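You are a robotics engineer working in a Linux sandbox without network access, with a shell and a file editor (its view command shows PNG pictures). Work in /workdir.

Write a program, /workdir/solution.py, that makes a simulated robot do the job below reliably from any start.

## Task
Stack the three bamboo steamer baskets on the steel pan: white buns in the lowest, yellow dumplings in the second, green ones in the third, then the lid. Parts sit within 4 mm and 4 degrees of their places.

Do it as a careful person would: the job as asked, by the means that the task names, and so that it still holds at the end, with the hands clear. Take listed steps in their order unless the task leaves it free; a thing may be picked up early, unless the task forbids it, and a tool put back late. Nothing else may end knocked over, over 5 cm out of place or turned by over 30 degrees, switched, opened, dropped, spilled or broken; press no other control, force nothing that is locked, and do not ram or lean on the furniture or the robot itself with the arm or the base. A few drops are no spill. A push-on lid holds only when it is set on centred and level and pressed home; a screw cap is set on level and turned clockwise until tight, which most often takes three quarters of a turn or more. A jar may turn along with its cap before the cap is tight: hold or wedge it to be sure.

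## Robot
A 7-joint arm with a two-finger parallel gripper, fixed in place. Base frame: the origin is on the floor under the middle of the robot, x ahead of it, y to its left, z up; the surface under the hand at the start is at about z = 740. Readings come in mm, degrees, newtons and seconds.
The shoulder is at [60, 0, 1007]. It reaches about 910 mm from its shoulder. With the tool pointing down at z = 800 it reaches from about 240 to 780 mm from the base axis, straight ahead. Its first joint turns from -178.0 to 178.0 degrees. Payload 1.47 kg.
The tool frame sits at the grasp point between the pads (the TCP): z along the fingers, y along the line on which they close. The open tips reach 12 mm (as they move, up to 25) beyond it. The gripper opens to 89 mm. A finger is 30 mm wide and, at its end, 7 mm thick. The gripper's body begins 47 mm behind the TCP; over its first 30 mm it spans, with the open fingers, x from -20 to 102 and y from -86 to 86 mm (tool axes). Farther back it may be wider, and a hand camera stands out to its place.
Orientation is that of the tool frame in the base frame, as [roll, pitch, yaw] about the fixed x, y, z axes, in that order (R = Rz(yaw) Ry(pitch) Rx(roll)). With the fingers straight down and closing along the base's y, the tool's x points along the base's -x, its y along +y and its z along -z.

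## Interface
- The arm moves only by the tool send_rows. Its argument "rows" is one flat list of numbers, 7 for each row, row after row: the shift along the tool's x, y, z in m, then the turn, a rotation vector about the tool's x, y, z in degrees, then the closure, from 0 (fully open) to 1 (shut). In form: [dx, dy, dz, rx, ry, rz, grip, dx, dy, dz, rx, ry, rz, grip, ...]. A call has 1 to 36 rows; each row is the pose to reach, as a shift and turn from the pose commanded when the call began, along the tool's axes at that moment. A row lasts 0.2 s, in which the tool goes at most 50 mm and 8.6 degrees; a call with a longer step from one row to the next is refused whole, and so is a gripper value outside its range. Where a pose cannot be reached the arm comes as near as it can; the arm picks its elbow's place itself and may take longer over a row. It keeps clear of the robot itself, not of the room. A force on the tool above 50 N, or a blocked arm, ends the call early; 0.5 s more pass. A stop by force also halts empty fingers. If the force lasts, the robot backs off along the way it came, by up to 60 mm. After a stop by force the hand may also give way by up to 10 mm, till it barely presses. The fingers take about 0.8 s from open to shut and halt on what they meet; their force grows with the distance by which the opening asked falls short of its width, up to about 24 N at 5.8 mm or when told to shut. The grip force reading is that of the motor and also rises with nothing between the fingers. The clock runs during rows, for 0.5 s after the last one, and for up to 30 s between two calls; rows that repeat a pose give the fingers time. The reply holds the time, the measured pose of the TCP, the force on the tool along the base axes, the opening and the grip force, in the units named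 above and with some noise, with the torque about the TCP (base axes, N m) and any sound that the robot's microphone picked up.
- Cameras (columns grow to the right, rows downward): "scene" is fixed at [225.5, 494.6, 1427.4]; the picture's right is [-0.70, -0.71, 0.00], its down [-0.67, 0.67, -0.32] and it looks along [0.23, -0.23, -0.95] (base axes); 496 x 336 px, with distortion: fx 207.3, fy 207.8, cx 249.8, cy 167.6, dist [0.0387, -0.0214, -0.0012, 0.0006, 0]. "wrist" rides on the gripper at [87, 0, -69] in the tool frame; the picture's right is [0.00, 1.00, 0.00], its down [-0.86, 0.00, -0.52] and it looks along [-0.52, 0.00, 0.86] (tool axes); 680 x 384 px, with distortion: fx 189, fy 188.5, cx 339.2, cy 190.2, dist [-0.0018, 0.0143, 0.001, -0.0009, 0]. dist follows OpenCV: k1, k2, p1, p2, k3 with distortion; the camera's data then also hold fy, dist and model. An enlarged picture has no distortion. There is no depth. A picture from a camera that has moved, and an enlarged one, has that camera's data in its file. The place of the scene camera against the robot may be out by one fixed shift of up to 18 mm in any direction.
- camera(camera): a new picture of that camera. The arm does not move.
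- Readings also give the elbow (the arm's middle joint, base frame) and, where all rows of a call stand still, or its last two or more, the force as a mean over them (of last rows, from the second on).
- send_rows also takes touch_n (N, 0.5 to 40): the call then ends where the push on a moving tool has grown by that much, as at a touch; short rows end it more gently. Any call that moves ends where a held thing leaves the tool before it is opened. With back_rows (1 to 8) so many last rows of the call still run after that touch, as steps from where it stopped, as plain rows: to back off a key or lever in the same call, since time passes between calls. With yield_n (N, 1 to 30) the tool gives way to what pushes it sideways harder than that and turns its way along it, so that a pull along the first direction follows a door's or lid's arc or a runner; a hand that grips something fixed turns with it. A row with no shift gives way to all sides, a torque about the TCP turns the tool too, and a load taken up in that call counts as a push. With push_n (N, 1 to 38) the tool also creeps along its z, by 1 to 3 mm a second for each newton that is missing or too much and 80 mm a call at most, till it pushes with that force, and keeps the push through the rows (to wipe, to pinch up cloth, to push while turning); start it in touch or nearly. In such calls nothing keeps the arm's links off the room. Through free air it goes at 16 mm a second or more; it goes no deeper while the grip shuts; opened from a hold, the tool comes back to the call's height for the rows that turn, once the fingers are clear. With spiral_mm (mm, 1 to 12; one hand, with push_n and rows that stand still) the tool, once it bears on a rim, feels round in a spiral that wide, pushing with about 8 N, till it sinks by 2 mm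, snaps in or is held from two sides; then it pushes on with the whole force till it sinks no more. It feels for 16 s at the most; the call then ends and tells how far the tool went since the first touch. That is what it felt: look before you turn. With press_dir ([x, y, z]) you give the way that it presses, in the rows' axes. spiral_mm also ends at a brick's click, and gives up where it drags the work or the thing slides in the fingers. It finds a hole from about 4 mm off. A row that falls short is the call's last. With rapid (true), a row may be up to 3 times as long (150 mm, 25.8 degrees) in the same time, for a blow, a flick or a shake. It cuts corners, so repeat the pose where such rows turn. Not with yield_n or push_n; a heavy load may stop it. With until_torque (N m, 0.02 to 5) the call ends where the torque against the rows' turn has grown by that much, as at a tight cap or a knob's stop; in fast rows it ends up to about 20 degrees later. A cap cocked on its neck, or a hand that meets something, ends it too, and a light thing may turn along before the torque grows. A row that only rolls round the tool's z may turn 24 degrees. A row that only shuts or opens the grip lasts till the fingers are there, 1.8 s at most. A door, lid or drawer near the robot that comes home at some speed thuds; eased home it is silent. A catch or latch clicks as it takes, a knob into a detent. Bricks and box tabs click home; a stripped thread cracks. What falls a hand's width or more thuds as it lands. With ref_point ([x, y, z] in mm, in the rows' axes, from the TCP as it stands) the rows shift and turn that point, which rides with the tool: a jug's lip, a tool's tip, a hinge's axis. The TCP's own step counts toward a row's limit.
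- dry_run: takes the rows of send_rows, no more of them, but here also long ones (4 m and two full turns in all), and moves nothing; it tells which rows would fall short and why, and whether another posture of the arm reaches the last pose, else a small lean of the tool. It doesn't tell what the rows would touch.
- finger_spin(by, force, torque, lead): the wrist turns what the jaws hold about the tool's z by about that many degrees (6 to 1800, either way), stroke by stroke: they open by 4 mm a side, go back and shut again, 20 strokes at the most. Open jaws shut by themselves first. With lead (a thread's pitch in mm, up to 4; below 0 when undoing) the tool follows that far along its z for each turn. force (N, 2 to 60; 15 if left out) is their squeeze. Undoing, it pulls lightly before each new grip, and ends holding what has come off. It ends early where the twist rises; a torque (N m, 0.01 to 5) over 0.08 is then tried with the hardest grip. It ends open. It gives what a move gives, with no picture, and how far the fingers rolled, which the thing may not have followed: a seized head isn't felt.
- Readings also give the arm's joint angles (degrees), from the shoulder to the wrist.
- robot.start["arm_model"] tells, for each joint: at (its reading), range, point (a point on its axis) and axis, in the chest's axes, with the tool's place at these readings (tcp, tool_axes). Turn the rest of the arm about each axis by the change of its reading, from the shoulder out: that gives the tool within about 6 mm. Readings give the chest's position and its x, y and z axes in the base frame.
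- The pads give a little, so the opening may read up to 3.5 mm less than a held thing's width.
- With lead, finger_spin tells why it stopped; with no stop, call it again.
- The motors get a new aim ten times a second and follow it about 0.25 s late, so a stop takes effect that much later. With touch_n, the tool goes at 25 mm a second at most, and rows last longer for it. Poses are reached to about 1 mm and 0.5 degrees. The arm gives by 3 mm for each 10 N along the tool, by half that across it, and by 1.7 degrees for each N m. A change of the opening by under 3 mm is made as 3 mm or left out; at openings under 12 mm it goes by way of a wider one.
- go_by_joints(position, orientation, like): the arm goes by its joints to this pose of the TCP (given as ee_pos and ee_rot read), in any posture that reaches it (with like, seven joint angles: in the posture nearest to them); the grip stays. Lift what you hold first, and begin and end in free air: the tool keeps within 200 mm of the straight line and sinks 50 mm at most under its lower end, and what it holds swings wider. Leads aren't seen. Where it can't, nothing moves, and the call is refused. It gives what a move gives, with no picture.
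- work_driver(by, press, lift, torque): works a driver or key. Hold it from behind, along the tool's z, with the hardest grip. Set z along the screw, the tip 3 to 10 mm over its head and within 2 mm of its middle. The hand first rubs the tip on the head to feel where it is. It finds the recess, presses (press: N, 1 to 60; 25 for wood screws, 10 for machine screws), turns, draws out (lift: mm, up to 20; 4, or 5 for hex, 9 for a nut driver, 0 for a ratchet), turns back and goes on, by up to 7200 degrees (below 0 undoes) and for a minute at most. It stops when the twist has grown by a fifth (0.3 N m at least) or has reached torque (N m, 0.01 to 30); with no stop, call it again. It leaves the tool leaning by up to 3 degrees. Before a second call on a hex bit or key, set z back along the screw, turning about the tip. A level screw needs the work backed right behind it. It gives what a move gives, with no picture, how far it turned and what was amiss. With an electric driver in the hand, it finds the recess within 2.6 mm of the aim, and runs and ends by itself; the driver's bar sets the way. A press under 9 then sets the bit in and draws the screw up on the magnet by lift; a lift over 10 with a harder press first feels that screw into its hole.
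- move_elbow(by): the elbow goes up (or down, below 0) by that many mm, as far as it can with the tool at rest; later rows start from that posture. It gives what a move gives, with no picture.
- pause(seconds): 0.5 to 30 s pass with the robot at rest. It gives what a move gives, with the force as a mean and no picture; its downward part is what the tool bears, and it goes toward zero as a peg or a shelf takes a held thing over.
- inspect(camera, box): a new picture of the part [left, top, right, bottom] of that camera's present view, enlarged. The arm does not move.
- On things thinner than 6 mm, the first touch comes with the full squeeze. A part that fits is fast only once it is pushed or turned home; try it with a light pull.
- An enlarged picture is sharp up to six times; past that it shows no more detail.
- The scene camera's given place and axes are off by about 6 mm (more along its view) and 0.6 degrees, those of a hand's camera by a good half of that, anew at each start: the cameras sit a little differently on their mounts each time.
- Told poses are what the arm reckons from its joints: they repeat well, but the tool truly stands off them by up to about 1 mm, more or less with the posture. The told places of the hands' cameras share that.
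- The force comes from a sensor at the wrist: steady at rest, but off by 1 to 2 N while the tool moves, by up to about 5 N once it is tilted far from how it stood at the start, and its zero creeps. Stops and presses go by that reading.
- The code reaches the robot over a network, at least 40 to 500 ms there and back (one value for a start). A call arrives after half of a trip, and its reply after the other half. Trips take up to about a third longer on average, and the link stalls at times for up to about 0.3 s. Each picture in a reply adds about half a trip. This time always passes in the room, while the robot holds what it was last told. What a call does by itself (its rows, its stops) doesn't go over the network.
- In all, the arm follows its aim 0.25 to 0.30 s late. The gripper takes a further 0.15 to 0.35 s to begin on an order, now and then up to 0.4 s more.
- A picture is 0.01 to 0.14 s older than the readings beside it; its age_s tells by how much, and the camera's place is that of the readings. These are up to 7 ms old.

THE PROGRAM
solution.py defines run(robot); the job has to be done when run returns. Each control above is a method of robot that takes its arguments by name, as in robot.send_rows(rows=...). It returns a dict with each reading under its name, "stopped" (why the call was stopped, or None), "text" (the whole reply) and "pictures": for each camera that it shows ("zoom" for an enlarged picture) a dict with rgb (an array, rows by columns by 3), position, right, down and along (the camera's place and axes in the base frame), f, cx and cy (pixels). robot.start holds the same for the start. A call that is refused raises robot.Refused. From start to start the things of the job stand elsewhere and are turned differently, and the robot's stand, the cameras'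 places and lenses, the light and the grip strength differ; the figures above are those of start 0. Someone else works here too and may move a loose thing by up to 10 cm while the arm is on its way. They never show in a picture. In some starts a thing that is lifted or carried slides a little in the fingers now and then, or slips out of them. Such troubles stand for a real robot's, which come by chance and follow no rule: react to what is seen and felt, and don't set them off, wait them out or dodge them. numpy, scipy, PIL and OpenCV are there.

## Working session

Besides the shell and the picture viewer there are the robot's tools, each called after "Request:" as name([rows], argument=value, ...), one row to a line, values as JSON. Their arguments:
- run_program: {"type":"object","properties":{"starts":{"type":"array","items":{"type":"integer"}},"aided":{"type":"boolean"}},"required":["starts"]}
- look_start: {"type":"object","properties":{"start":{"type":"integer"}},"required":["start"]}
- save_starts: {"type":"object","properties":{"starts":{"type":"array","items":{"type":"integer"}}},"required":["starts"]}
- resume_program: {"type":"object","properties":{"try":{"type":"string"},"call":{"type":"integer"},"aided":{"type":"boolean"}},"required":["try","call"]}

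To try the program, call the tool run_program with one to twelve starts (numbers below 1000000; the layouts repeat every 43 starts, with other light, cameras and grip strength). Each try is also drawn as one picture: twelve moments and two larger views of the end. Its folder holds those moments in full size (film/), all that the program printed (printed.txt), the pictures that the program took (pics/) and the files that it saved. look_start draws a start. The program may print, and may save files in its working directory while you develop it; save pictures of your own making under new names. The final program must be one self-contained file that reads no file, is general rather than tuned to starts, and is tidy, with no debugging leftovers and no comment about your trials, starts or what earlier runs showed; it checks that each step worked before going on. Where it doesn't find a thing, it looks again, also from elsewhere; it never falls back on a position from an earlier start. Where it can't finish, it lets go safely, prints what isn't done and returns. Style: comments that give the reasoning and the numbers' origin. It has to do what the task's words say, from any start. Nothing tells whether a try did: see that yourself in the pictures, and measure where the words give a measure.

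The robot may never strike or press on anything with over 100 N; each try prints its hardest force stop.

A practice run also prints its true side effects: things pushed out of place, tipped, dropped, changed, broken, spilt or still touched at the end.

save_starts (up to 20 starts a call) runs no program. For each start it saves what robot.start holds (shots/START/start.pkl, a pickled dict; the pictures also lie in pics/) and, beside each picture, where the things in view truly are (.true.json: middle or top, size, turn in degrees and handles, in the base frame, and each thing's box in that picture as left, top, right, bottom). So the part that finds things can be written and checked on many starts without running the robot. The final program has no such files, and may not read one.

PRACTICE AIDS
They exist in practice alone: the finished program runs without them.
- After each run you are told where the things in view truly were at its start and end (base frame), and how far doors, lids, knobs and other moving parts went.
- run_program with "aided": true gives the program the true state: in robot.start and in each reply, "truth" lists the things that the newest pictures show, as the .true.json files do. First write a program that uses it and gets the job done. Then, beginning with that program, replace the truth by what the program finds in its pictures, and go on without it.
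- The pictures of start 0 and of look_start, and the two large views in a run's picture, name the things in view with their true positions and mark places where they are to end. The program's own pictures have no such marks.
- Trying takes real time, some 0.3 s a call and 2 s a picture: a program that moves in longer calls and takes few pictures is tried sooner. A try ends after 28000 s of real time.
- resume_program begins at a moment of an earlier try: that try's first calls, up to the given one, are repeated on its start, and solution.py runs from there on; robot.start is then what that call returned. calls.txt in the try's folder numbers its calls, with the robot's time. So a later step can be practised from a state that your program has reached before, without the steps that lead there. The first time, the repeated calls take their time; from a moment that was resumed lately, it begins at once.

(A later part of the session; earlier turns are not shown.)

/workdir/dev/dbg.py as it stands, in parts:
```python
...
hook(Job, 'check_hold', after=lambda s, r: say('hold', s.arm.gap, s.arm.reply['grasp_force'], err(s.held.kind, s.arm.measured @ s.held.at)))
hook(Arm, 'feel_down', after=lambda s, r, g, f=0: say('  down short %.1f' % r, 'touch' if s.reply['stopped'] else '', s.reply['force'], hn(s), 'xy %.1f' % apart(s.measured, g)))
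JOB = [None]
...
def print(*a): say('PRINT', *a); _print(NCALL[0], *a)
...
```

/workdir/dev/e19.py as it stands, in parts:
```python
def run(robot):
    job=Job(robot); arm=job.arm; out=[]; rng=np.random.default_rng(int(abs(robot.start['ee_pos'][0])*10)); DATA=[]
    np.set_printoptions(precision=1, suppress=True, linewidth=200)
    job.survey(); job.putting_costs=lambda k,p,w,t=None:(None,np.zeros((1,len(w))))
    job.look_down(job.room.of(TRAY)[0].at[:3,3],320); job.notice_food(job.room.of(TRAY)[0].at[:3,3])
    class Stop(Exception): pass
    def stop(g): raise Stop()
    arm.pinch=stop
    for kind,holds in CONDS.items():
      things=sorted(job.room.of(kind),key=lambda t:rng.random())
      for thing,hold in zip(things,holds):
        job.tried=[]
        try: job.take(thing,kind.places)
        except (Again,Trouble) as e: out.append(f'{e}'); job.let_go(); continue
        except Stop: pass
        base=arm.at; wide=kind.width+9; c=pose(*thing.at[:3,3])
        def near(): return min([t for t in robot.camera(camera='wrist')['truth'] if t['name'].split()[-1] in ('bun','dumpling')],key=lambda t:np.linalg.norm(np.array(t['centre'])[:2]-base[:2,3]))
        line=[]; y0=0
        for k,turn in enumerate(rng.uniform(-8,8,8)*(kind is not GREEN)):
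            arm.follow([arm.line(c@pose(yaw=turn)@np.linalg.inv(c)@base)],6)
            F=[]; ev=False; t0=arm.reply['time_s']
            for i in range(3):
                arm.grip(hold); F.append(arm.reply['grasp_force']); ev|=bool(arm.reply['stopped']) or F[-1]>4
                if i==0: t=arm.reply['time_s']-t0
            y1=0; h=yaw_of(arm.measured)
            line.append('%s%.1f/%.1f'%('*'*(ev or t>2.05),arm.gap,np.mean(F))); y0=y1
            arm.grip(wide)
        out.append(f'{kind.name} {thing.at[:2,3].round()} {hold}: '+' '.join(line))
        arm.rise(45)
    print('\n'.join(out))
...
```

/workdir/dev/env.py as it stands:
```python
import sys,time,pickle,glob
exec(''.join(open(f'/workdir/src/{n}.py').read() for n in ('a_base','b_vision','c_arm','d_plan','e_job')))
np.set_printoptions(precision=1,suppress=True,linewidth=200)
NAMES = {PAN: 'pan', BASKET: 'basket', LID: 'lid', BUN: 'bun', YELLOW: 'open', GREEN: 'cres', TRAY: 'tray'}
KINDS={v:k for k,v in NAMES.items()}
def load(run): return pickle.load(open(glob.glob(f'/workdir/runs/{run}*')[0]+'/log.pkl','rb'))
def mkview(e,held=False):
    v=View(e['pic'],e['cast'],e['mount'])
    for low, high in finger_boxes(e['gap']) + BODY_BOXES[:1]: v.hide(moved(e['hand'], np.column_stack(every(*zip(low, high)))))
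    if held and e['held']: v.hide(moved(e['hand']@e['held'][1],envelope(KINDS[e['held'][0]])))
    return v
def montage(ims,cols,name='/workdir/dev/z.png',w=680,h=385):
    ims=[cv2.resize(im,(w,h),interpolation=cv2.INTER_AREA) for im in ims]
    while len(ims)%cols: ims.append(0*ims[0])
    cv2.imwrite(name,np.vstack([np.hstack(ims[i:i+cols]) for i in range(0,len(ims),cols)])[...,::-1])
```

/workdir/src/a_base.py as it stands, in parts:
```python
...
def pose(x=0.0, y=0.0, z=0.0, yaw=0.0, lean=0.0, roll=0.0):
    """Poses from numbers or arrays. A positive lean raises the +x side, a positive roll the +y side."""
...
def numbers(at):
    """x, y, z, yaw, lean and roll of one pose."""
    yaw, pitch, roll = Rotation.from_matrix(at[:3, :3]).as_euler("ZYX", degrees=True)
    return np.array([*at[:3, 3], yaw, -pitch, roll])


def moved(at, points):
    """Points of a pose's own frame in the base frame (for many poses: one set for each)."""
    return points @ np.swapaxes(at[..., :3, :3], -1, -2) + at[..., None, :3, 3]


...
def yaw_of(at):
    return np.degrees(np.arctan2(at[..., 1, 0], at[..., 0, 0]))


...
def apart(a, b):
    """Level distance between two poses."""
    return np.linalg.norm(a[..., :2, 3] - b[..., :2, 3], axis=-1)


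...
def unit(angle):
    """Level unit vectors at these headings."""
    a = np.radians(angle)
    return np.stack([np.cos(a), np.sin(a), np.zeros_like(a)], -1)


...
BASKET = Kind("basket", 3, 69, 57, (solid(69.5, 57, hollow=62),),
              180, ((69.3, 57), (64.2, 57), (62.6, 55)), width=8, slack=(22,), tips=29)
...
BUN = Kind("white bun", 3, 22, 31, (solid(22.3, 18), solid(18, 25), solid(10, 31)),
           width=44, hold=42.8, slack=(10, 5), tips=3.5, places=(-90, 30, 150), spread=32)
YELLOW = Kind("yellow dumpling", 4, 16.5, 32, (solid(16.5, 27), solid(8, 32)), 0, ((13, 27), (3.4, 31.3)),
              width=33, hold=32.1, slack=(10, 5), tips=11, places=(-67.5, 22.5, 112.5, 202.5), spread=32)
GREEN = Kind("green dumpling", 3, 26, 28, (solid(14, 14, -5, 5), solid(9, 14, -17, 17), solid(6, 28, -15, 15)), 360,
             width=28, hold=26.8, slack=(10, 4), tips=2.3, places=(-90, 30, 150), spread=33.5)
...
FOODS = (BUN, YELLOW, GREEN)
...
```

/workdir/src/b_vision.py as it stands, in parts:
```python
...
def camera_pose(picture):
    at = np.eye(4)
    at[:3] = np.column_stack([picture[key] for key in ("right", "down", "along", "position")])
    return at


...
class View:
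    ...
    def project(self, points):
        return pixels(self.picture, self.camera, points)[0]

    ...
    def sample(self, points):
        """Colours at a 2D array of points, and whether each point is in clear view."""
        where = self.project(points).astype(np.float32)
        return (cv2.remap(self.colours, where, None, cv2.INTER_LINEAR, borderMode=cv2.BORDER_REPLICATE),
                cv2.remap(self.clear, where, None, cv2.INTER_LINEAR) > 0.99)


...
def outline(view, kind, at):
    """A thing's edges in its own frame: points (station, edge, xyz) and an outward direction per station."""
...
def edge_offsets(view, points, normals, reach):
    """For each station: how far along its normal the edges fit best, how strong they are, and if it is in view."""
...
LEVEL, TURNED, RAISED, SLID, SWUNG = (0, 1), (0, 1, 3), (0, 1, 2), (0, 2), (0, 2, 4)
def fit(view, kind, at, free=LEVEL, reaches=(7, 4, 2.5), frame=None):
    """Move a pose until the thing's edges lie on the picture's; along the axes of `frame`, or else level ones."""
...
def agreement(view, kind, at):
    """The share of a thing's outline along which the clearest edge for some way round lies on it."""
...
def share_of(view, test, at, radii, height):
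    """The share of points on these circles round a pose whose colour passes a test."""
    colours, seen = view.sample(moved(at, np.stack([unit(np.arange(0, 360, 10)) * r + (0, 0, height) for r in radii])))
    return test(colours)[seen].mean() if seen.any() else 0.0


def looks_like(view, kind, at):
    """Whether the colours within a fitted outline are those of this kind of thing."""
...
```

Request:
run_program(starts=[4,5,9])

```text
start 4: the program ran to its end; ended at 948 s after 488 calls; force stops 0; side effects: none; picture: runs/043_start4/film.png
truly, at the start (base frame, mm): steel steamer pan middle [454.0, 489.0, 767.0], turned -7.0 degrees; bamboo basket middle [442.0, 237.0, 768.0], turned -41.0 degrees; pork bun middle [294.0, 728.0, 759.0], turned -63.0 degrees; pork bun middle [368.0, 629.0, 759.0], turned -51.0 degrees; pork bun middle [296.0, 653.0, 759.0], turned -39.0 degrees; bamboo basket middle [596.0, 357.0, 768.0], turned -23.0 degrees; open dumpling middle [229.0, 681.0, 760.0], turned -63.0 degrees; open dumpling middle [303.0, 581.0, 760.0], turned -51.0 degrees; open dumpling middle [176.0, 643.0, 760.0], turned -39.0 degrees; open dumpling middle [237.0, 609.0, 760.0], turned -27.0 degrees; bamboo basket middle [689.0, 177.0, 768.0], turned 64.0 degrees; crescent dumpling middle [238.0, 541.0, 758.0], turned -63.0 degrees; crescent dumpling middle [132.0, 587.0, 758.0], turned -51.0 degrees; crescent dumpling middle [180.0, 516.0, 758.0], turned -39.0 degrees; woven steamer lid middle [310.0, 367.0, 766.0], turned 139.0 degrees; blue dim sum tray middle [246.0, 616.0, 746.0], turned -53.0 degrees
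truly, at the end (base frame, mm): steel steamer pan middle [454.0, 489.0, 767.0], turned -7.0 degrees; bamboo basket middle [442.0, 237.0, 768.0], turned -41.0 degrees; pork bun middle [295.0, 731.0, 759.0], turned -67.0 degrees; pork bun middle [348.0, 615.0, 759.0], turned -49.0 degrees; pork bun middle [297.0, 653.0, 759.0], turned -40.0 degrees; bamboo basket middle [596.0, 357.0, 768.0], turned -23.0 degrees; open dumpling middle [230.0, 680.0, 760.0], turned -64.0 degrees; open dumpling middle [305.0, 581.0, 760.0], turned -50.0 degrees; open dumpling middle [178.0, 643.0, 760.0], turned -40.0 degrees; open dumpling middle [238.0, 608.0, 760.0], turned -28.0 degrees; bamboo basket middle [689.0, 177.0, 768.0], turned 64.0 degrees; crescent dumpling middle [240.0, 542.0, 758.0], turned -63.0 degrees; crescent dumpling middle [133.0, 588.0, 758.0], turned -50.0 degrees; crescent dumpling middle [180.0, 517.0, 758.0], turned -38.0 degrees; woven steamer lid middle [310.0, 367.0, 766.0], turned 139.0 degrees; blue dim sum tray middle [246.0, 616.0, 746.0], turned -53.0 degrees
white bun [296. 653.] 42.1: 42.5/1.0 42.5/0.3 42.8/0.6 *42.5/0.4 42.5/0.6 42.8/0.8 42.8/0.5 42.8/0.3
white bun [368. 629.] 41.6: 42.1/0.6 *42.1/0.7 *42.5/0.3 41.8/0.9 42.1/0.6 *41.8/0.6 42.1/1.0 *42.1/0.4
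white bun [294. 728.] 41.1: *41.0/0.2 41.8/1.2 *41.8/1.4 41.8/0.9 *41.0/0.8 41.8/0.8 *41.8/1.7 *41.8/1.1
yellow dumpling [237. 608.] 31.6: 31.7/1.0 32.0/0.8 32.4/0.7 31.7/0.7 32.0/0.7 32.0/0.6 31.7/0.8 *31.7/0.6
yellow dumpling [229. 680.] 31.3: *31.7/0.6 31.7/1.0 31.7/0.1 31.7/0.1 *31.7/0.1 32.0/0.6 31.3/0.4 31.7/0.6
yellow dumpling [176. 643.] 31.0: 31.7/1.0 31.3/0.4 31.7/1.0 31.7/0.9 31.3/0.9 31.3/0.7 31.7/0.8 31.3/0.8
yellow dumpling [304. 581.] 30.5: *31.0/0.6 31.0/0.5 31.3/0.2 30.2/0.5 30.2/1.1 *31.0/0.8 31.3/0.8 31.0/0.0
green dumpling [239. 541.] 26.5: *25.9/0.1 25.9/0.1 25.9/0.0 25.9/0.0 25.9/0.0 25.9/0.0 *25.9/0.1 25.9/0.1
green dumpling [132. 586.] 26.2: *26.3/0.8 *26.3/0.1 26.3/0.0 26.3/0.1 26.3/0.0 26.3/0.1 26.3/0.0 26.3/0.1
green dumpling [180. 515.] 25.8: 25.9/0.8 26.3/1.1 25.2/1.7 26.3/1.2 *25.2/1.5 *25.6/0.5 25.6/0.0 25.6/0.1

start 5: the program ran to its end; ended at 660 s after 437 calls; force stops 0; side effects: none; picture: runs/043_start5/film.png
truly, at the start (base frame, mm): steel steamer pan middle [419.0, 383.0, 767.0], turned -7.0 degrees; bamboo basket middle [422.0, 139.0, 768.0], turned -45.0 degrees; pork bun middle [216.0, 635.0, 759.0], turned -53.0 degrees; pork bun middle [307.0, 551.0, 759.0], turned -41.0 degrees; pork bun middle [232.0, 562.0, 759.0], turned -29.0 degrees; bamboo basket middle [556.0, 252.0, 768.0], turned -20.0 degrees; open dumpling middle [162.0, 576.0, 760.0], turned -53.0 degrees; open dumpling middle [253.0, 492.0, 760.0], turned -41.0 degrees; open dumpling middle [116.0, 530.0, 760.0], turned -29.0 degrees; open dumpling middle [182.0, 507.0, 760.0], turned -17.0 degrees; bamboo basket middle [625.0, 29.0, 768.0], turned 135.0 degrees; crescent dumpling middle [196.0, 441.0, 758.0], turned -53.0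 degrees; crescent dumpling middle [83.0, 466.0, 758.0], turned -41.0 degrees; crescent dumpling middle [143.0, 405.0, 758.0], turned -29.0 degrees; woven steamer lid middle [259.0, 292.0, 766.0], turned 136.0 degrees; red gift box right inner wall middle [-11.0, 626.0, 741.0], turned to 0.0 degrees (shut 90.0, open 0.0)
truly, at the end (base frame, mm): steel steamer pan middle [419.0, 383.0, 767.0], turned -7.0 degrees; bamboo basket middle [422.0, 139.0, 768.0], turned -45.0 degrees; pork bun middle [214.0, 635.0, 759.0], turned -54.0 degrees; pork bun middle [307.0, 549.0, 759.0], turned -37.0 degrees; pork bun middle [231.0, 561.0, 759.0], turned -29.0 degrees; bamboo basket middle [556.0, 252.0, 768.0], turned -20.0 degrees; open dumpling middle [161.0, 575.0, 760.0], turned -52.0 degrees; open dumpling middle [227.0, 480.0, 760.0], turned -43.0 degrees; open dumpling middle [116.0, 530.0, 760.0], turned -31.0 degrees; open dumpling middle [181.0, 507.0, 760.0], turned -16.0 degrees; bamboo basket middle [625.0, 29.0, 768.0], turned 135.0 degrees; crescent dumpling middle [195.0, 440.0, 758.0], turned -51.0 degrees; crescent dumpling middle [83.0, 466.0, 758.0], turned -39.0 degrees; crescent dumpling middle [144.0, 405.0, 758.0], turned -28.0 degrees; woven steamer lid middle [259.0, 292.0, 766.0], turned 136.0 degrees; blue dim sum tray middle [190.0, 515.0, 746.0], turned -43.0 degrees
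truly, parts that move: red gift box right inner wall turns from 90 (shut) to 0 (open) degrees: 0 at the start, 0 to 0 on the way, 0 at the end
white bun [230. 561.] 42.1: 42.0/0.5 42.3/0.1 42.3/0.8 42.3/0.3 *42.3/0.2 42.3/0.1 42.9/0.2 42.9/0.1
white bun [213. 635.] 41.6: *42.3/1.1 41.5/0.7 42.0/0.6 42.0/0.6 41.2/1.2 42.0/0.7 42.0/0.1 *41.5/0.4
white bun [305. 551.] 41.1: 40.3/1.2 42.0/1.1 40.9/1.5 40.9/1.4 *41.5/1.4 *40.3/1.4 41.5/1.1 *41.5/1.1
yellow dumpling [159. 576.] 31.6: 31.6/0.6 31.9/0.8 30.4/1.2 31.6/0.7 31.9/0.4 31.9/1.3 31.6/0.5 31.9/0.7
it is no longer where it was
yellow dumpling [113. 529.] 31.0: 31.3/0.6 31.6/0.4 *31.9/0.5 31.3/0.8 31.3/0.7 *31.3/0.5 31.3/1.0 *31.6/0.4
yellow dumpling [180. 507.] 30.5: *30.7/1.1 *30.7/1.1 31.3/0.9 30.7/1.1 31.3/0.8 *30.7/0.1 31.3/0.5 30.4/0.4
green dumpling [141. 404.] 26.5: 26.7/0.8 26.7/0.7 *26.1/0.0 26.1/0.0 26.1/0.1 26.1/0.0 26.1/0.0 26.1/0.1
green dumpling [194. 441.] 26.2: 26.4/0.9 *26.7/0.4 26.4/1.1 26.7/0.7 *26.4/0.5 26.4/0.2 26.7/0.5 26.7/0.2
green dumpling [ 80. 465.] 25.8: 26.4/1.0 *26.4/0.4 26.4/0.6 25.5/0.6 26.1/0.5 26.1/0.3 26.4/0.2 26.4/0.4

start 9: the program ran to its end; ended at 717 s after 443 calls; force stops 0; side effects: none; picture: runs/043_start9/film.png
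truly, at the start (base frame, mm): steel steamer pan middle [419.0, 454.0, 767.0], turned -7.0 degrees; bamboo basket middle [425.0, 188.0, 768.0], turned -47.0 degrees; pork bun middle [243.0, 661.0, 759.0], turned -70.0 degrees; pork bun middle [305.0, 553.0, 759.0], turned -58.0 degrees; pork bun middle [237.0, 585.0, 759.0], turned -46.0 degrees; bamboo basket middle [563.0, 312.0, 768.0], turned -10.0 degrees; open dumpling middle [174.0, 621.0, 760.0], turned -70.0 degrees; open dumpling middle [236.0, 513.0, 760.0], turned -58.0 degrees; open dumpling middle [116.0, 590.0, 760.0], turned -46.0 degrees; open dumpling middle [173.0, 549.0, 760.0], turned -34.0 degrees; bamboo basket middle [644.0, 112.0, 768.0], turned 51.0 degrees; crescent dumpling middle [166.0, 481.0, 758.0], turned -70.0 degrees; crescent dumpling middle [66.0, 539.0, 758.0], turned -58.0 degrees; crescent dumpling middle [105.0, 463.0, 758.0], turned -46.0 degrees; woven steamer lid middle [289.0, 324.0, 766.0], turned 142.0 degrees; dim sum leaflet middle [598.0, 632.0, 873.0], turned -47.0 degrees
truly, at the end (base frame, mm): steel steamer pan middle [419.0, 454.0, 767.0], turned -7.0 degrees; bamboo basket middle [425.0, 188.0, 768.0], turned -47.0 degrees; pork bun middle [241.0, 661.0, 759.0], turned -70.0 degrees; pork bun middle [305.0, 553.0, 759.0], turned -57.0 degrees; pork bun middle [224.0, 606.0, 759.0], turned -53.0 degrees; bamboo basket middle [563.0, 312.0, 768.0], turned -10.0 degrees; open dumpling middle [173.0, 622.0, 760.0], turned -69.0 degrees; open dumpling middle [235.0, 513.0, 760.0], turned -59.0 degrees; open dumpling middle [116.0, 590.0, 760.0], turned -46.0 degrees; open dumpling middle [172.0, 549.0, 760.0], turned -32.0 degrees; bamboo basket middle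 [644.0, 112.0, 768.0], turned 51.0 degrees; crescent dumpling middle [166.0, 481.0, 758.0], turned -68.0 degrees; crescent dumpling middle [66.0, 538.0, 758.0], turned -57.0 degrees; crescent dumpling middle [105.0, 463.0, 758.0], turned -45.0 degrees; woven steamer lid middle [289.0, 324.0, 766.0], turned 142.0 degrees; blue dim sum tray middle [183.0, 554.0, 746.0], turned -60.0 degrees
it is no longer where it was
white bun [304. 553.] 41.6: 40.8/0.8 *41.7/0.3 42.0/0.6 *42.0/0.6 *42.0/0.4 42.0/0.4 *42.0/0.5 41.1/1.1
white bun [242. 661.] 41.1: 41.7/1.0 40.5/1.2 *41.7/0.3 40.5/1.2 *41.1/0.4 41.1/0.4 *41.7/0.0 40.8/0.5
yellow dumpling [115. 591.] 31.6: 32.0/0.5 *32.0/0.0 32.0/0.1 32.0/0.1 31.3/0.1 32.0/0.0 31.3/0.2 31.3/0.1
yellow dumpling [234. 514.] 31.3: 31.6/0.9 *31.3/0.4 31.3/0.1 31.6/0.5 31.6/0.0 31.6/0.6 31.6/0.0 31.6/0.1
yellow dumpling [172. 621.] 31.0: 31.3/0.9 30.4/1.7 *31.3/0.3 31.3/0.2 31.3/0.1 31.3/0.0 31.6/0.5 31.3/0.0
yellow dumpling [171. 549.] 30.5: 30.8/0.8 30.4/1.4 30.8/1.0 29.9/1.9 29.6/1.5 *30.8/0.6 29.2/1.6 30.4/0.9
green dumpling [ 64. 540.] 26.5: 26.9/0.9 25.2/2.0 26.4/1.1 26.9/1.0 26.9/0.5 25.7/1.4 26.4/0.9 26.9/0.7
green dumpling [165. 482.] 26.2: *26.0/0.1 26.0/0.1 26.0/0.1 26.0/0.0 26.0/0.1 26.0/0.1 26.0/0.0 26.0/0.1
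green dumpling [103. 463.] 25.8: *26.0/0.2 26.0/0.2 26.0/0.0 26.0/0.1 26.0/0.0 26.0/0.1 26.0/0.1 26.0/0.1
```

```bash
cd /workdir && cat > dev/t20.py <<'E'
exec(open('dev/env.py').read())
np.set_printoptions(precision=2)
R={}; ims={}
for d in sorted(sum([glob.glob(f'runs/{a}*') for a in sys.argv[1:]],[])):
    L=pickle.load(open(d+'/log.pkl','rb'))
    for e in L:
        if e['who'][-1]!='check_hold' or not e['truth']: continue
        k=KINDS[e['held'][0]]
        if k not in FOODS: continue
        hand=e['hand']; at=hand@e['held'][1]; up=np.array([[0,0,{BUN:15,YELLOW:16,GREEN:14}[k]]]); c=moved(at,up)[0]
        T=[t for t in e['truth'] if e['held'][0] in t['name'] and np.linalg.norm(c-t['centre'])<12]
        v=mkview(e); f=fit(v,k,at,SLID,frame=hand); g=fit(v,k,at,(0,),frame=hand)
        row=[agreement(v,k,f),agreement(v,k,g),looks_like(v,k,f)]
        if T:
            loc=lambda a:(moved(a,up)[0]-T[0]['centre'])@hand[:3,:3]
            row+=[*loc(at)[[0,2]],*loc(f)[[0,2]],loc(g)[0]]
            if k not in ims:
                im=e['pic']['rgb'].copy(); own,_=outline(v,k,f)
                for p in v.project(moved(f,own.reshape(-1,3))): cv2.circle(im,tuple((p+.5).astype(int)),1,(255,0,0),-1)
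                ims[k]=im
        R.setdefault((k.name,bool(T)),[]).append(row)
print('agree slid, agree x, looks, prior x z, slid x z, x-only')
for k in sorted(R,key=str):
    a=np.array(R[k]); print(k,len(a),'mean',a.mean(0),'sd',a.std(0),'\n    min',a.min(0),'max',a.max(0))
montage(list(ims.values()),3,w=466,h=330)
E
python3 dev/t20.py 021 022 039
```

```text
agree slid, agree x, looks, prior x z, slid x z, x-only
('green dumpling', False) 15 mean [0.08 0.05 0.07] sd [0.25 0.12 0.25] 
    min [0. 0. 0.] max [1.   0.48 1.  ]
('green dumpling', True) 52 mean [ 0.89  0.92  1.   -0.82 -0.24 -1.95 -3.47  0.54] sd [0.13 0.1  0.   0.96 0.54 2.61 3.63 1.31] 
    min [  0.36   0.58   1.    -3.33  -1.22  -8.05 -13.07  -2.98] max [1.   1.   1.   0.92 2.24 3.49 3.85 3.4 ]
('white bun', False) 13 mean [0.42 0.37 0.15] sd [0.07 0.08 0.36] 
    min [0.32 0.24 0.  ] max [0.53 0.51 1.  ]
('white bun', True) 63 mean [ 0.82  0.83  1.   -0.39  0.09  2.22  3.12 -0.46] sd [0.12 0.13 0.   1.02 1.02 1.88 1.97 1.55] 
    min [ 0.56  0.47  1.   -2.97 -1.52 -2.32 -1.28 -3.57] max [ 1.    1.    1.    2.15  3.68 10.68 11.9   4.22]
('yellow dumpling', False) 3 mean [0.48 0.31 0.  ] sd [0.02 0.05 0.  ] 
    min [0.46 0.27 0.  ] max [0.5  0.38 0.  ]
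('yellow dumpling', True) 81 mean [ 0.67  0.64  1.   -0.08  0.03  0.47  0.81 -1.09] sd [ 0.2   0.26  0.    1.15  0.42 19.9  19.24  1.43] 
    min [  0.26   0.     1.    -2.83  -0.8  -64.3  -56.71  -5.17] max [ 1.    1.    1.    2.5   1.22 22.51 22.16  3.61]
```

View /workdir/dev/z.png

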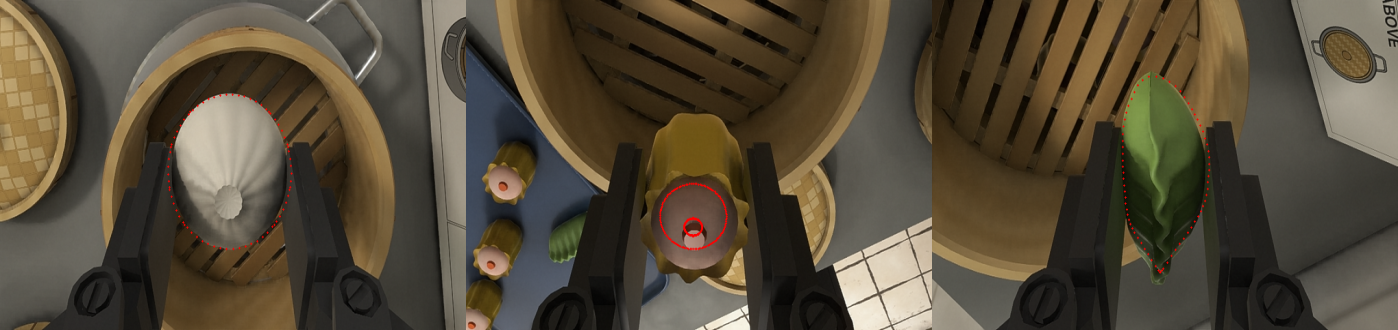

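```bash
cd /workdir && cat > dev/t21.py <<'E'
import re,glob,sys,numpy as np
np.set_printoptions(precision=1,suppress=True,linewidth=200)
# first placements: the miss that the review reports, turned into the hand's frame
ALL={}
for d in sorted(sum([glob.glob(f'runs/{a}*') for a in sys.argv[1:]],[])):
    lines=open(d+'/trace.txt').read().split('\n'); out={}; prev=[]; state=None
    for i,l in enumerate(lines):
        f=l.replace('[',' ').replace(']',' ').split()
        if len(f)>2 and f[1]=='took': kind=f[2]; fresh=float(f[5])<800; state='took'; lean=float(f[7])
        elif len(f)>2 and f[1]=='down' and state=='took':
            n=re.findall(r'\[([^\]]*)\]',l)[1].split(); hand=np.array(n,float); state='put'
        elif len(f)>2 and f[1]=='PRINT': state=None
        elif len(f)>2 and f[1]=='review':
            cur=[]
            for m in lines[i+1:i+6]:
                if not m.startswith('     miss'): break
                g=m.split(); cur.append((float(g[4]),float(g[6]),float(g[10])))
            if state=='put' and fresh and kind in('bun','open','cres') and cur:
                new=max(cur,key=lambda c:min([np.hypot(c[0]-p[0],c[1]-p[1]) for p in prev] or [0]))
                out.setdefault(kind,[]).append((hand,new,lean))
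            prev=cur; state=None
    pan=[l for l in lines if 'fetch pan' in l][0].replace('[',' ').replace(']',' ').split(); P=np.array(pan[3:5],float); s=d[5:]
    for k,v in out.items():
        s+='  '+k
        for hand,new,lean in v:
            places={'bun':(-90,30,150),'cres':(-90,30,150),'open':(-67.5,22.5,112.5,202.5)}[k]; a=np.degrees(np.arctan2(*(hand[:2]-P)[::-1])); a=min([p-7 for p in places],key=lambda p:abs((p-a+180)%360-180))
            e=(new[0]+1j*new[1])*np.exp(1j*np.radians(a-hand[3])); s+=' %.1f,%.1f'%(e.real,e.imag); ALL.setdefault(k,[]).append((e.real,e.imag,new[0],new[1],new[2],abs(e)))
    print(s)
for k,v in ALL.items(): v=np.array(v); print(k,len(v),'x y rad tan turn dist: mean',v.mean(0),'sd',v.std(0),'>3.2:',(v[:,5]>3.2).sum())
E
python3 dev/t21.py 021 022 039
```

```text
Traceback (most recent call last):
  File "/workdir/dev/t21.py", line 17, in <module>
    g=m.split(); cur.append((float(g[4]),float(g[6]),float(g[10])))
                                         ~~~~~^^^^^^
ValueError: could not convert string to float: '1.4]'
```

```bash
cd /workdir && grep -m1 "   miss" runs/021_start6/trace.txt; python3 dev/t21.py 022 039
```

```text
     miss 1.8 err [ 1.4 -0.4  1.9] yaw 0.1 tilt 0.0/0
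022_start1  bun 0.7,0.2 0.7,-1.2 0.7,-1.4  open -0.1,1.5 3.6,0.2 -0.4,-1.3 0.6,-1.1  cres 3.5,-0.5 -0.1,1.6 1.4,1.1
022_start10  bun -0.1,-1.7 -0.0,1.7 -1.2,0.5  open 2.2,1.0 0.0,-1.0 0.0,-1.3 -1.7,0.1  cres -0.2,-1.2 -0.3,0.2 2.1,-0.7
022_start2  bun 0.5,-1.0 -0.9,0.3 1.1,0.1  open 0.6,0.1 -0.7,-0.5 0.3,-0.5 0.4,-1.3  cres 1.4,0.6 -0.9,-0.3 0.4,0.3
022_start4  bun -0.2,-0.7 -0.2,1.1 -0.5,0.0  open -0.8,-1.6 -0.4,-1.5 0.8,-1.0 -0.6,0.7  cres 0.5,0.1 1.9,2.1 2.0,-0.3
022_start5  bun 1.0,-1.3 0.9,-1.1 -0.2,-0.3  open 0.8,-0.4 2.4,1.0 2.1,-2.1 3.1,0.5  cres 2.7,1.0 -1.2,0.7 -0.1,-0.8
022_start6  bun -1.4,-1.3 -2.0,1.6 -0.8,-0.0  open -0.3,-1.6 0.5,-1.0 -1.6,-0.2 -0.6,-0.0  cres 1.5,1.8 2.0,0.8 2.0,-0.3
022_start8  bun 0.8,-1.6 1.5,0.0 1.3,-1.3  open 1.2,-1.6 1.4,1.6 3.4,-1.1 2.2,0.4  cres 3.2,-2.6
022_start9  bun 1.2,-0.5 2.0,1.0 2.5,-0.6  open 0.2,0.5 1.4,-0.8 1.4,1.5 1.9,-0.3  cres -0.1,-0.2 0.2,0.2 1.6,-1.4
039_start1  bun 1.2,-0.0 0.8,-1.0 -1.1,-0.1 4.3,-0.6  open -0.5,1.0 4.3,0.2 -0.2,-0.3 0.5,-1.4  cres 4.1,1.3
039_start12  bun -0.9,-1.1
039_start13  bun 0.8,-0.3 0.9,-0.4 -0.5,0.3  open 0.4,-0.3 1.6,-0.8 0.3,-0.2 4.4,0.6  cres 0.5,-0.2 -1.3,-0.1 -0.2,0.2
039_start14  bun 2.2,-0.4 1.7,0.5
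039_start16  bun 1.1,0.6 0.4,-1.2 3.2,-1.2
039_start4  bun -1.0,-0.9 -1.3,1.3 -0.4,0.2  open -0.9,-1.0 -1.3,-0.7 1.3,-0.5 3.3,1.5  cres 1.1,-0.5 1.8,2.5 2.2,-0.9
039_start8  bun -0.1,-1.0 -1.4,-0.5 1.0,-0.8  open 0.9,-1.7 -0.0,0.3 4.4,-0.9 3.2,1.6  cres -0.5,-2.3 2.4,-0.7 -0.6,-0.4
039_start9  bun 1.3,1.0 1.3,0.6 1.9,-0.4  open 0.2,0.3 2.5,-0.5 1.3,0.8 0.3,1.2  cres -0.2,-0.2 -0.2,0.7 -0.2,-1.6
bun 46 x y rad tan turn dist: mean [ 0.5 -0.3 -0.1 -0.   0.   1.5] sd [1.3 0.9 1.4 0.9 0.  0.7] >3.2: 2
open 52 x y rad tan turn dist: mean [ 0.9 -0.2 -0.7 -0.   0.   1.8] sd [1.5 1.  1.5 1.2 0.  1.1] >3.2: 7
cres 35 x y rad tan turn dist: mean [ 0.9  0.   0.1 -0.2  1.   1.7] sd [1.4 1.1 1.1 1.6 0.5 1.1] >3.2: 3
```

```bash
cd /workdir && python3 - <<'E'
exec(open('dev/env.py').read())
ims=[]
for e in load('039_start12'):
    if e['who'][-2]=='take' and e['call'] in range(96,125):
        v=mkview(e); at=pose(*e['args'][0][:2],744); f=fit(v,BUN,at); t=min(e['truth'],key=lambda t:np.linalg.norm(t['centre']-e['args'][0]))
        print(e['call'],e['args'][0],f[:2,3],t['centre'],agreement(v,BUN,f),share_of(v,is_grey,f,(4,9,14),20),e['cast'],numbers(e['hand']))
        c,_=v.sample(moved(f,np.stack([unit(np.arange(0,360,10))*r+(0,0,20) for r in (4,9,14)]))); print(np.percentile(c.reshape(-1,3),(5,50,95),axis=0).round(2).tolist())
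        im=e['pic']['rgb'].copy(); own,_=outline(v,BUN,f)
        for p in v.project(moved(f,own.reshape(-1,3))): cv2.circle(im,tuple((p+.5).astype(int)),1,(255,0,0),-1)
        ims.append(im)
montage(ims[:2],2,w=600,h=400)
E
```

```text
96 [414.9 513.8 759.5] [413.2 513.5] [412.0, 515.0, 759.0] 1.0 1.0 [0.  0.  0.1] [407.1 516.  820.7 -15.3  19.9   0.1]
[[4.56, 0.03, 0.02], [4.9, 0.04, 0.05], [5.17, 0.06, 0.08]]
112 [417.2 518.3 759.5] [412.1 521. ] [413.0, 519.0, 759.0] 0.125 1.0 [0.  0.  0.1] [411.4 518.2 819.9   0.1  15.   -0.2]
[[4.47, 0.02, 0.03], [4.77, 0.04, 0.05], [5.06, 0.06, 0.08]]
119 [417.2 518.2 759.5] [412.7 520.5] [413.0, 519.0, 759.0] 0.4444444444444444 1.0 [0.  0.  0.1] [409.6 516.3 820.6  15.1  19.9   0.3]
[[4.5, 0.03, 0.02], [4.86, 0.04, 0.05], [5.1, 0.06, 0.07]]
```

View /workdir/dev/z.png

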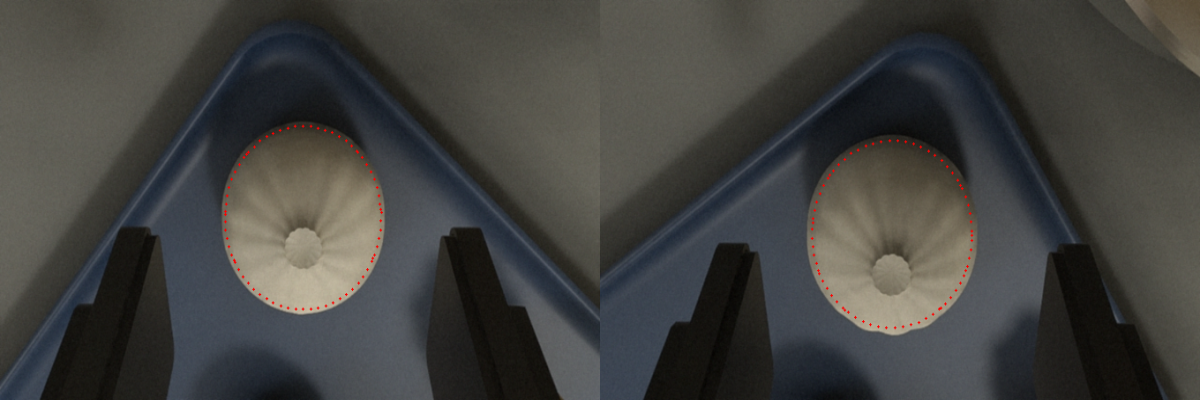

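```bash
cd /workdir && python3 - <<'E'
exec(open('dev/env.py').read())
import json,collections
S=collections.Counter()
for f in glob.glob('shots/*/pics/*scene.true.json'):
    T=json.load(open(f)); T=T if isinstance(T,list) else T.get('things',T)
    for t in T:
        if any(n in t['name'] for n in('bun','dumpling')): S[t['name'],tuple(t['size'])]+=1
print(S)
np.set_printoptions(precision=2)
for d in sorted(glob.glob('runs/039_*')):
    out={}
    for e in pickle.load(open(d+'/log.pkl','rb')):
        who=e['who'][-2]
        if who not in('take','review','notice_food') or not e['truth']: continue
        for t in e['truth']:
            if 'bun' not in t['name'] or t['tilt']>2: continue
            if who=='take' and np.linalg.norm(t['centre']-e['args'][0])>8: continue
            if (who=='review')!=(t['centre'][2]>800) or any('basket' in u['name'] and u['centre'][2]>850 for u in e['truth']): continue
            v=mkview(e); a=pose(*t['centre'][:2],797 if who=='review' else 744); f=fit(v,BUN,a); own,n=outline(v,BUN,f); o,_,s=edge_offsets(v,moved(f,own),n,3)
            if s.mean()>.5: out.setdefault(who,[]).append((np.median(o[s]),(fit(v,BUN,f,RAISED)-a)[2,3]))
    print(d[5:],{k:np.mean(x,0) for k,x in out.items()})
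E
grep -h " cal " runs/039_*/trace.txt
```

```text
Counter({('open dumpling', (33.0, 32.0, 32.0)): 172, ('pork bun', (44.0, 44.0, 31.0)): 129, ('crescent dumpling', (52.0, 28.0, 28.0)): 129})
039_start1 {'notice_food': array([ 1.1 , 15.66]), 'take': array([1.11, 6.75]), 'review': array([ 1.02, 15.79])}
039_start12 {'notice_food': array([ 1.31, 18.33]), 'take': array([1.47, 9.34]), 'review': array([ 1.36, 19.92])}
039_start13 {'notice_food': array([ 1.06, 13.89]), 'take': array([0.9 , 5.64]), 'review': array([ 1.05, 14.56])}
039_start14 {'notice_food': array([ 0.93, 12.9 ]), 'take': array([0.86, 5.38]), 'review': array([ 0.88, 12.92])}
039_start16 {'notice_food': array([ 0.92, 13.99]), 'take': array([0.83, 5.87]), 'review': array([ 0.95, 13.85])}
039_start4 {'notice_food': array([ 0.87, 12.95]), 'take': array([0.83, 5.36]), 'review': array([ 0.94, 14.6 ])}
039_start8 {'notice_food': array([ 1.02, 13.52]), 'take': array([0.93, 5.7 ]), 'review': array([ 1.02, 14.52])}
039_start9 {'notice_food': array([ 1.16, 16.93]), 'take': array([0.95, 5.55]), 'review': array([ 1.07, 15.3 ])}
23 cal [4, 4, 3, 4, 4] miss 0.12 [0.67, -0.97, 1.03, 0.12, 0.07, -0.1] cast [0.  5.6 6.9]
28 cal [4, 4, 4, 4, 4] miss 0.15 [-0.3, 0.51, -2.84, 0.58, 0.05, 0.02] cast [ 0.   2.  10.6]
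23 cal [4, 4, 3, 4, 4] miss 0.19 [-1.99, -3.71, -3.52, 0.18, -0.07, 0.31] cast [ 0.  -1.9  5.1]
23 cal [3, 4, 3, 4, 4] miss 0.10 [2.56, 2.51, 1.92, -0.16, 0.13, -0.15] cast [ 0.  -2.5  4.3]
36 cal [4, 4, 4, 4, 4] miss 0.11 [-1.81, 1.16, 3.78, -0.44, -0.15, 0.15] cast [0.  0.5 4.6]
30 cal [4, 4, 3, 4, 4] miss 0.14 [-0.38, 2.42, -5.04, 0.38, -0.32, 0.08] cast [ 0.  -3.7 -0.6]
24 cal [4, 4, 4, 4, 4] miss 0.06 [4.27, -0.94, -0.65, -0.02, -0.18, 0.16] cast [0.  0.9 4.7]
30 cal [4, 4, 4, 4, 4] miss 0.11 [0.4, 2.3, 5.41, 0.3, -0.01, 0.15] cast [ 0.  -1.7  2.2]
```

```bash
cd /workdir && cat > dev/t22.py <<'E'
exec(open('dev/env.py').read())
import re
# per first placement, along the hand's x: error of the hold, of the staging look (level, raised), release shift, total
ALL=[]
for d in sorted(sum([glob.glob(f'runs/{a}*') for a in sys.argv[1:]],[])):
    L=pickle.load(open(d+'/log.pkl','rb')); tr=open(d+'/trace.txt').read().split('\n')
    downs=[(int(l.split()[0]),np.array(re.findall(r'\[([^\]]*)\]',l)[1].split(),float)) for l in tr if ' down short' in l]
    for i,e in enumerate(L[:-2]):
        if e['who'][-1]!='check_hold' or L[i+1]['who'][-2]!='put' or L[i+2]['who'][-2]!='review' or L[i-1]['who'][-2]!='take': continue
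        k=KINDS[e['held'][0]]
        if k not in FOODS: continue
        up=np.array([[0,0,{BUN:15,YELLOW:16,GREEN:14}[k]]]); hand=e['hand']; at=hand@e['held'][1]; c=moved(at,up)[0]
        T=[t for t in e['truth'] if e['held'][0] in t['name'] and np.linalg.norm(c-t['centre'])<8]
        if not T: continue
        ax=unit(yaw_of(hand)); hold=(T[0]['centre']-c)@ax
        b=max([t for t in L[i+2]['truth'] if 'basket' in t['name']],key=lambda t:t['centre'][2]); a=pose(*b['centre'][:2],786+49*FOODS.index(k))
        v=mkview(L[i+1],True); lv=fit(v,BASKET,a); rs=fit(v,BASKET,lv,RAISED)
        q=[x for n,x in downs if n>e['call']][0]; end=pose(*q)@e['held'][1]
        t=min([t for t in L[i+2]['truth'] if e['held'][0] in t['name']],key=lambda t:np.linalg.norm(t['centre']-moved(end,up)[0]))
        rel=(t['centre']-end[:3,3])@ax-hold
        places=[a@pose(yaw=-7)@pose(*k.spread*unit(p)) for p in k.places]; p=min(places,key=lambda p:apart(p,end)); tot=(t['centre']-p[:3,3])@ax
        row=[FOODS.index(k),hold,(lv-a)[:3,3]@ax,(rs-a)[:3,3]@ax,(rs-a)[2,3],rel,tot,numbers(pose(yaw=-yaw_of(hand))@end)[:3][2]-a[2,3]-11,np.degrees(np.arcsin(-end[:3,2]@ax)),numbers(L[i-1]['hand'])[4],(a-end)[:3,3]@ax]
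        ALL.append(row)
        if abs(tot)>2.7: print(d[5:],e['call'],np.array(row))
A=np.array(ALL); np.set_printoptions(precision=2); pickle.dump(A,open('dev/A.pkl','wb'))
print('kind hold level raised dz release total drop tilt lean centre')
for k in range(3): a=A[A[:,0]==k]; print(len(a),a.mean(0),a.std(0))
for k in range(3):
    a=A[A[:,0]==k]
    for tilt in (-10,-5,0,5): s=np.abs(a[:,8]-tilt)<2.5; print(k,tilt,s.sum(),'release %.2f total %.2f'%(a[s,5].mean(),a[s,6].mean()) if s.any() else '')
for nm,x in (('hold+level',A[:,1]+A[:,2]),('hold+raised',A[:,1]+A[:,3])): print(nm,x.mean(),x.std())
E
python3 dev/t22.py 022 039 2>&1 | tail -45
```

```text
022_start1 262 [ 1.   1.8  2.5  3.3  1.9  0.1  4.1  0.6 -0.4 -5.2 28.8]
022_start5 146 [ 1.   1.4  1.3  1.6  0.9 -0.1  3.7  1.3  0.1 -5.2 28.6]
022_start5 192 [ 1.   0.9  2.1  2.4  1.1 -0.1  2.9  0.3  0.2 -5.2 29.9]
022_start6 233 [ 2.   1.   1.8  2.2  0.7  0.1  3.   5.2  5.9 -0.1 -2.5]
022_start6 249 [ 2.   1.5  0.8  1.3  1.2 -0.3  3.1  4.6  5.9 -0.  -1.6]
022_start8 189 [ 1.   2.1 -0.7 -0.5  0.6  1.6  3.2  2.6  5.2 -4.8 32.6]
022_start8 282 [ 2.   0.5  0.6  0.9  0.5  2.   2.9  4.2 -0.4  0.2 -0.5]
039_start1 137 [ 0.   2.   1.2  2.   2.   0.6  4.3  1.9 -5.2 -5.2 30.3]
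039_start1 214 [ 1.   2.   2.8  3.5  1.9  0.   3.7  0.7  0.  -5.2 29.2]
039_start1 310 [ 2.   2.2  2.5  3.3  1.3 -0.2  3.8  3.2  0.1  0.1 -1.6]
039_start4 306 [ 2.   2.2  0.7  0.5 -0.2  0.3  3.3  2.9  0.   0.2 -0.9]
039_start8 208 [ 1.   2.   1.2  1.6  1.   0.9  3.8  1.  -0.2 -4.8 29.9]
039_start8 242 [ 1.   1.9  1.1  1.4  1.   0.1  3.2  0.4  0.2 -0.1 30.9]
kind hold level raised dz release total drop tilt lean centre
45 [ 0.    0.48 -0.08  0.41  0.98  0.13  0.75  1.21 -0.44  8.67 -7.88] [ 0.    1.1   1.15  1.17  0.74  0.62  1.36  0.72  2.74 10.97 30.74]
52 [ 1.    0.52  0.2   0.55  0.97  0.12  1.    0.85  0.29 -1.12 19.44] [ 0.    0.97  1.11  1.15  0.6   0.46  1.31  0.61  1.84  5.7  24.46]
37 [ 2.    0.83  0.09  0.49  0.7   0.17  1.11  3.82  0.63  0.01 -0.15] [0.   0.9  1.16 1.12 0.61 0.64 1.37 1.7  1.84 0.15 1.1 ]
0 -10 0 
0 -5 9 release 0.61 total 0.97
0 0 31 release 0.11 total 0.71
0 5 5 release -0.62 total 0.59
1 -10 0 
1 -5 2 release -0.24 total 0.13
1 0 45 release 0.10 total 1.07
1 5 5 release 0.43 total 0.70
2 -10 0 
2 -5 0 
2 0 33 release 0.15 total 1.05
2 5 4 release 0.32 total 1.61
hold+level 0.6640100179051047 1.3639008327325768
hold+raised 1.0734504858959526 1.3798140735949291
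```

```bash
cd /workdir && python3 - <<'E'
s=open('dev/t22.py').read()
s=s.replace("        ALL.append(row)","""        w=mkview(e); g=fit(w,k,at,(0,),frame=hand); row.append((g-at)[:3,3]@ax)
        h=L[i-1]; u=min([t for t in h['truth'] if e['held'][0] in t['name']],key=lambda t:np.linalg.norm(t['centre']-h['args'][0])); b0=pose(*u['centre'][:2],744,u['yaw'])
        row.append((fit(mkview(h),k,b0,TURNED if k is GREEN else LEVEL)-b0)[:3,3]@unit(yaw_of(h['hand'])))
        row+=[(yaw_of(h['hand'])-np.degrees(np.arctan2(h['hand'][1,3],h['hand'][0,3]-60))+180)%360-180,(yaw_of(hand)-np.degrees(np.arctan2(hand[1,3],hand[0,3]-60))+180)%360-180]
        ALL.append(row)""").replace("if abs(tot)>2.7","if abs(tot)>2.7 or 'start1' == d[9:] and d[5:8]=='039'").replace("lean centre'","lean centre inhandfit hover twists'")
s=s[:s.index("for k in range(3):\n    a=A")]+"""for k in range(3):
    a=A[A[:,0]==k]; print(k,'corr total~inhand',np.corrcoef(a[:,6],a[:,11])[0,1],np.polyfit(a[:,11],a[:,6],1),'resid',np.std(a[:,6]-a[:,11]))
"""
open('dev/t22.py','w').write(s)
E
python3 dev/t22.py 022 039 2>&1 | tail -45
```

```text
022_start1 262 [   1.     1.8    2.5    3.3    1.9    0.1    4.1    0.6   -0.4   -5.2   28.8    0.7   -3.3 -124.5   71.3]
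022_start5 146 [  1.    1.4   1.3   1.6   0.9  -0.1   3.7   1.3   0.1  -5.2  28.6  -0.1  -3.2 -93.5  75.7]
022_start5 192 [  1.    0.9   2.1   2.4   1.1  -0.1   2.9   0.3   0.2  -5.2  29.9   1.3  -1.7  -1.7 149.9]
022_start6 233 [   2.     1.     1.8    2.2    0.7    0.1    3.     5.2    5.9   -0.1   -2.5    1.8    0.4 -121.8  -48.7]
022_start6 249 [ 2.   1.5  0.8  1.3  1.2 -0.3  3.1  4.6  5.9 -0.  -1.6  2.1 -1.8 78.2  7.9]
022_start8 189 [ 1.   2.1 -0.7 -0.5  0.6  1.6  3.2  2.6  5.2 -4.8 32.6 -1.  -2.1  0.6 62.3]
022_start8 282 [   2.     0.5    0.6    0.9    0.5    2.     2.9    4.2   -0.4    0.2   -0.5    3.2   -0.2   74.5 -112.6]
039_start1 59 [  0.   -1.5   1.3   2.4   2.2   0.7   1.6   1.1   0.1  20.3 -34.5   0.9   0.5  17.   90.1]
039_start1 78 [   0.     1.7   -2.    -0.6    2.3    1.1    0.4    2.2   -4.8   15.   -29.6    1.4   -2.7  -64.9 -146.9]
039_start1 137 [   0.     2.     1.2    2.     2.     0.6    4.3    1.9   -5.2   -5.2   30.3    0.7   -4.3 -115.4  152.9]
039_start1 194 [  1.    0.7  -1.2  -0.8   1.9   0.4  -0.    0.7   0.1   5.2  33.1   1.1  -0.3 -16.4 -37.1]
039_start1 214 [   1.     2.     2.8    3.5    1.9    0.     3.7    0.7    0.    -5.2   29.2    1.4   -3.2 -124.4   71.3]
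039_start1 249 [   1.     1.    -1.8   -1.1    1.9    0.2    0.8    0.5    0.3   -5.2   31.2   -1.1    0.     7.9 -142.8]
039_start1 269 [  1.   -0.9   1.8   2.4   1.9   0.    0.7   0.1   0.1  -4.9  30.4  -1.   -0.2   1.3 146. ]
039_start1 310 [   2.     2.2    2.5    3.3    1.3   -0.2    3.8    3.2    0.1    0.1   -1.6    2.7   -3.  -127.5   63.3]
039_start4 306 [ 2.   2.2  0.7  0.5 -0.2  0.3  3.3  2.9  0.   0.2 -0.9  1.3 -1.1 64.  -0.6]
039_start8 208 [   1.     2.     1.2    1.6    1.     0.9    3.8    1.    -0.2   -4.8   29.9    0.2   -2.5    8.6 -138.5]
039_start8 242 [  1.    1.9   1.1   1.4   1.    0.1   3.2   0.4   0.2  -0.1  30.9   1.9  -1.9   0.5 150.8]
kind hold level raised dz release total drop tilt lean centre inhandfit hover twists
45 [  0.     0.48  -0.08   0.41   0.98   0.13   0.75   1.21  -0.44   8.67  -7.88  -0.03  -0.62 -27.64   1.01] [  0.     1.1    1.15   1.17   0.74   0.62   1.36   0.72   2.74  10.97  30.74   1.69   1.12  73.62 106.35]
52 [  1.     0.52   0.2    0.55   0.97   0.12   1.     0.85   0.29  -1.12  19.44  -0.89  -0.77 -31.51  23.41] [ 0.    0.97  1.11  1.15  0.6   0.46  1.31  0.61  1.84  5.7  24.46  1.24  1.1  50.82 95.32]
37 [  2.     0.83   0.09   0.49   0.7    0.17   1.11   3.82   0.63   0.01  -0.15   1.39  -0.73 -19.03 -40.71] [ 0.    0.9   1.16  1.12  0.61  0.64  1.37  1.7   1.84  0.15  1.1   1.34  1.12 90.93 60.51]
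0 corr total~inhand 0.5027856199720862 [0.4  0.76] resid 1.5476023545442434
1 corr total~inhand 0.4544803387787588 [0.48 1.43] resid 1.3316454301346026
2 corr total~inhand 0.5148156464830254 [0.53 0.38] resid 1.334000816888493
```

```bash
cd /workdir && python3 - <<'E'
exec(open('dev/env.py').read())
np.set_printoptions(precision=2)
for run in ('039_start1/../039_start1','039_start12','039_start8'):
    L=pickle.load(open(f'runs/{run}/log.pkl','rb'))
    Q=np.array([(np.linalg.inv(e['hand'])@camera_pose(e['pic']))[:3,3] for e in L]); print(run,Q.mean(0),Q.std(0))
    Q=np.array([(camera_pose(e['pic'])[:3,3]-moved(e['hand'],Q.mean(0)[None])[0]) for e in L]); print(Q.mean(0),Q.std(0))
E
grep -E "review (basket|lid) top|fetch (pan|basket)|hold [0-9]\.[0-9] " runs/039_start1/trace.txt | cut -c1-120; python3 - <<'E'
import pickle
s=pickle.load(open('/workdir/shots/1/start.pkl','rb')); print(s['chest position'],s['chest axes'],s['ee_pos'],s['ee_rot'],s['pictures']['wrist']['position'])
s=pickle.load(open('/workdir/shots/12/start.pkl','rb')); print(s['chest position'],s['chest axes'],s['ee_pos'],s['ee_rot'],s['pictures']['wrist']['position'])
E
```

```text
039_start1/../039_start1 [87.1   0.73 69.95] [0.77 0.94 0.27]
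[-0.63  0.73  0.  ] [0.53 0.53 0.24]
039_start12 [86.98 -0.89 69.9 ] [0.65 0.67 0.33]
[ 0.58 -0.24  0.01] [0.49 0.5  0.29]
039_start8 [85.96 -0.5  70.18] [0.79 0.65 0.25]
[-0.03 -0.75 -0.03] [0.46 0.55 0.18]
27 fetch pan [487.9 526.8 740.  173. ] err [-1.1  1.8  0. ] yaw 0.0 tilt 0.0/0
29 review basket top err [-1.   2.3  0. ] yaw -0.0 tilt 0.0/0
31 fetch basket [613.8 396.3 740.  -41.3] err [-1.2  2.3  0.5] yaw -0.3 tilt 0.0/0
38 hold 7.5 27.8 err [-1.6  2.3  1.5] yaw 0.1 tilt 0.3/0
45 review basket top err [-1.   2.3  0. ] yaw -0.0 tilt 0.0/0 
164 review basket top err [-1.6  2.1  0.5] yaw 0.1 tilt 0.0/0
166 fetch basket [658.4 223.2 740.    5. ] err [-0.6  2.2  0.5] yaw 0.0 tilt 0.0/0
173 hold 7.2 27.7 err [-0.9  1.  -0. ] yaw -1.0 tilt 0.2/0
180 review basket top err [-1.6  2.1  0.5] yaw 0.1 tilt 0.0/0 
279 review basket top err [-1.5  2.7  0.5] yaw -0.8 tilt 0.0/0
281 fetch basket [467.2 278.3 740.  -42.8] err [-0.8  2.3  0.5] yaw 0.2 tilt 0.0/0
288 hold 6.9 28.0 err [-0.5  1.2  0.3] yaw -0.0 tilt 0.2/0
295 review basket top err [-1.5  2.7  0.5] yaw -0.8 tilt 0.0/0 
[-0.2, 0.1, 1006.9] [[1.0, 0.0, 0.0], [0.0, 1.0, 0.0], [0.0, 0.0, 1.0]] [187.9, 412.2, 1069.1] [-179.9, 0.0, -180.0] [ 100.2  413.2 1139.2]
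[0.1, 0.1, 1007.0] [[1.0, 0.0, 0.0], [0.0, 1.0, 0.0], [0.0, 0.0, 1.0]] [312.1, 322.7, 991.0] [-180.0, -0.2, -180.0] [ 226.7  322.1 1061.2]
```

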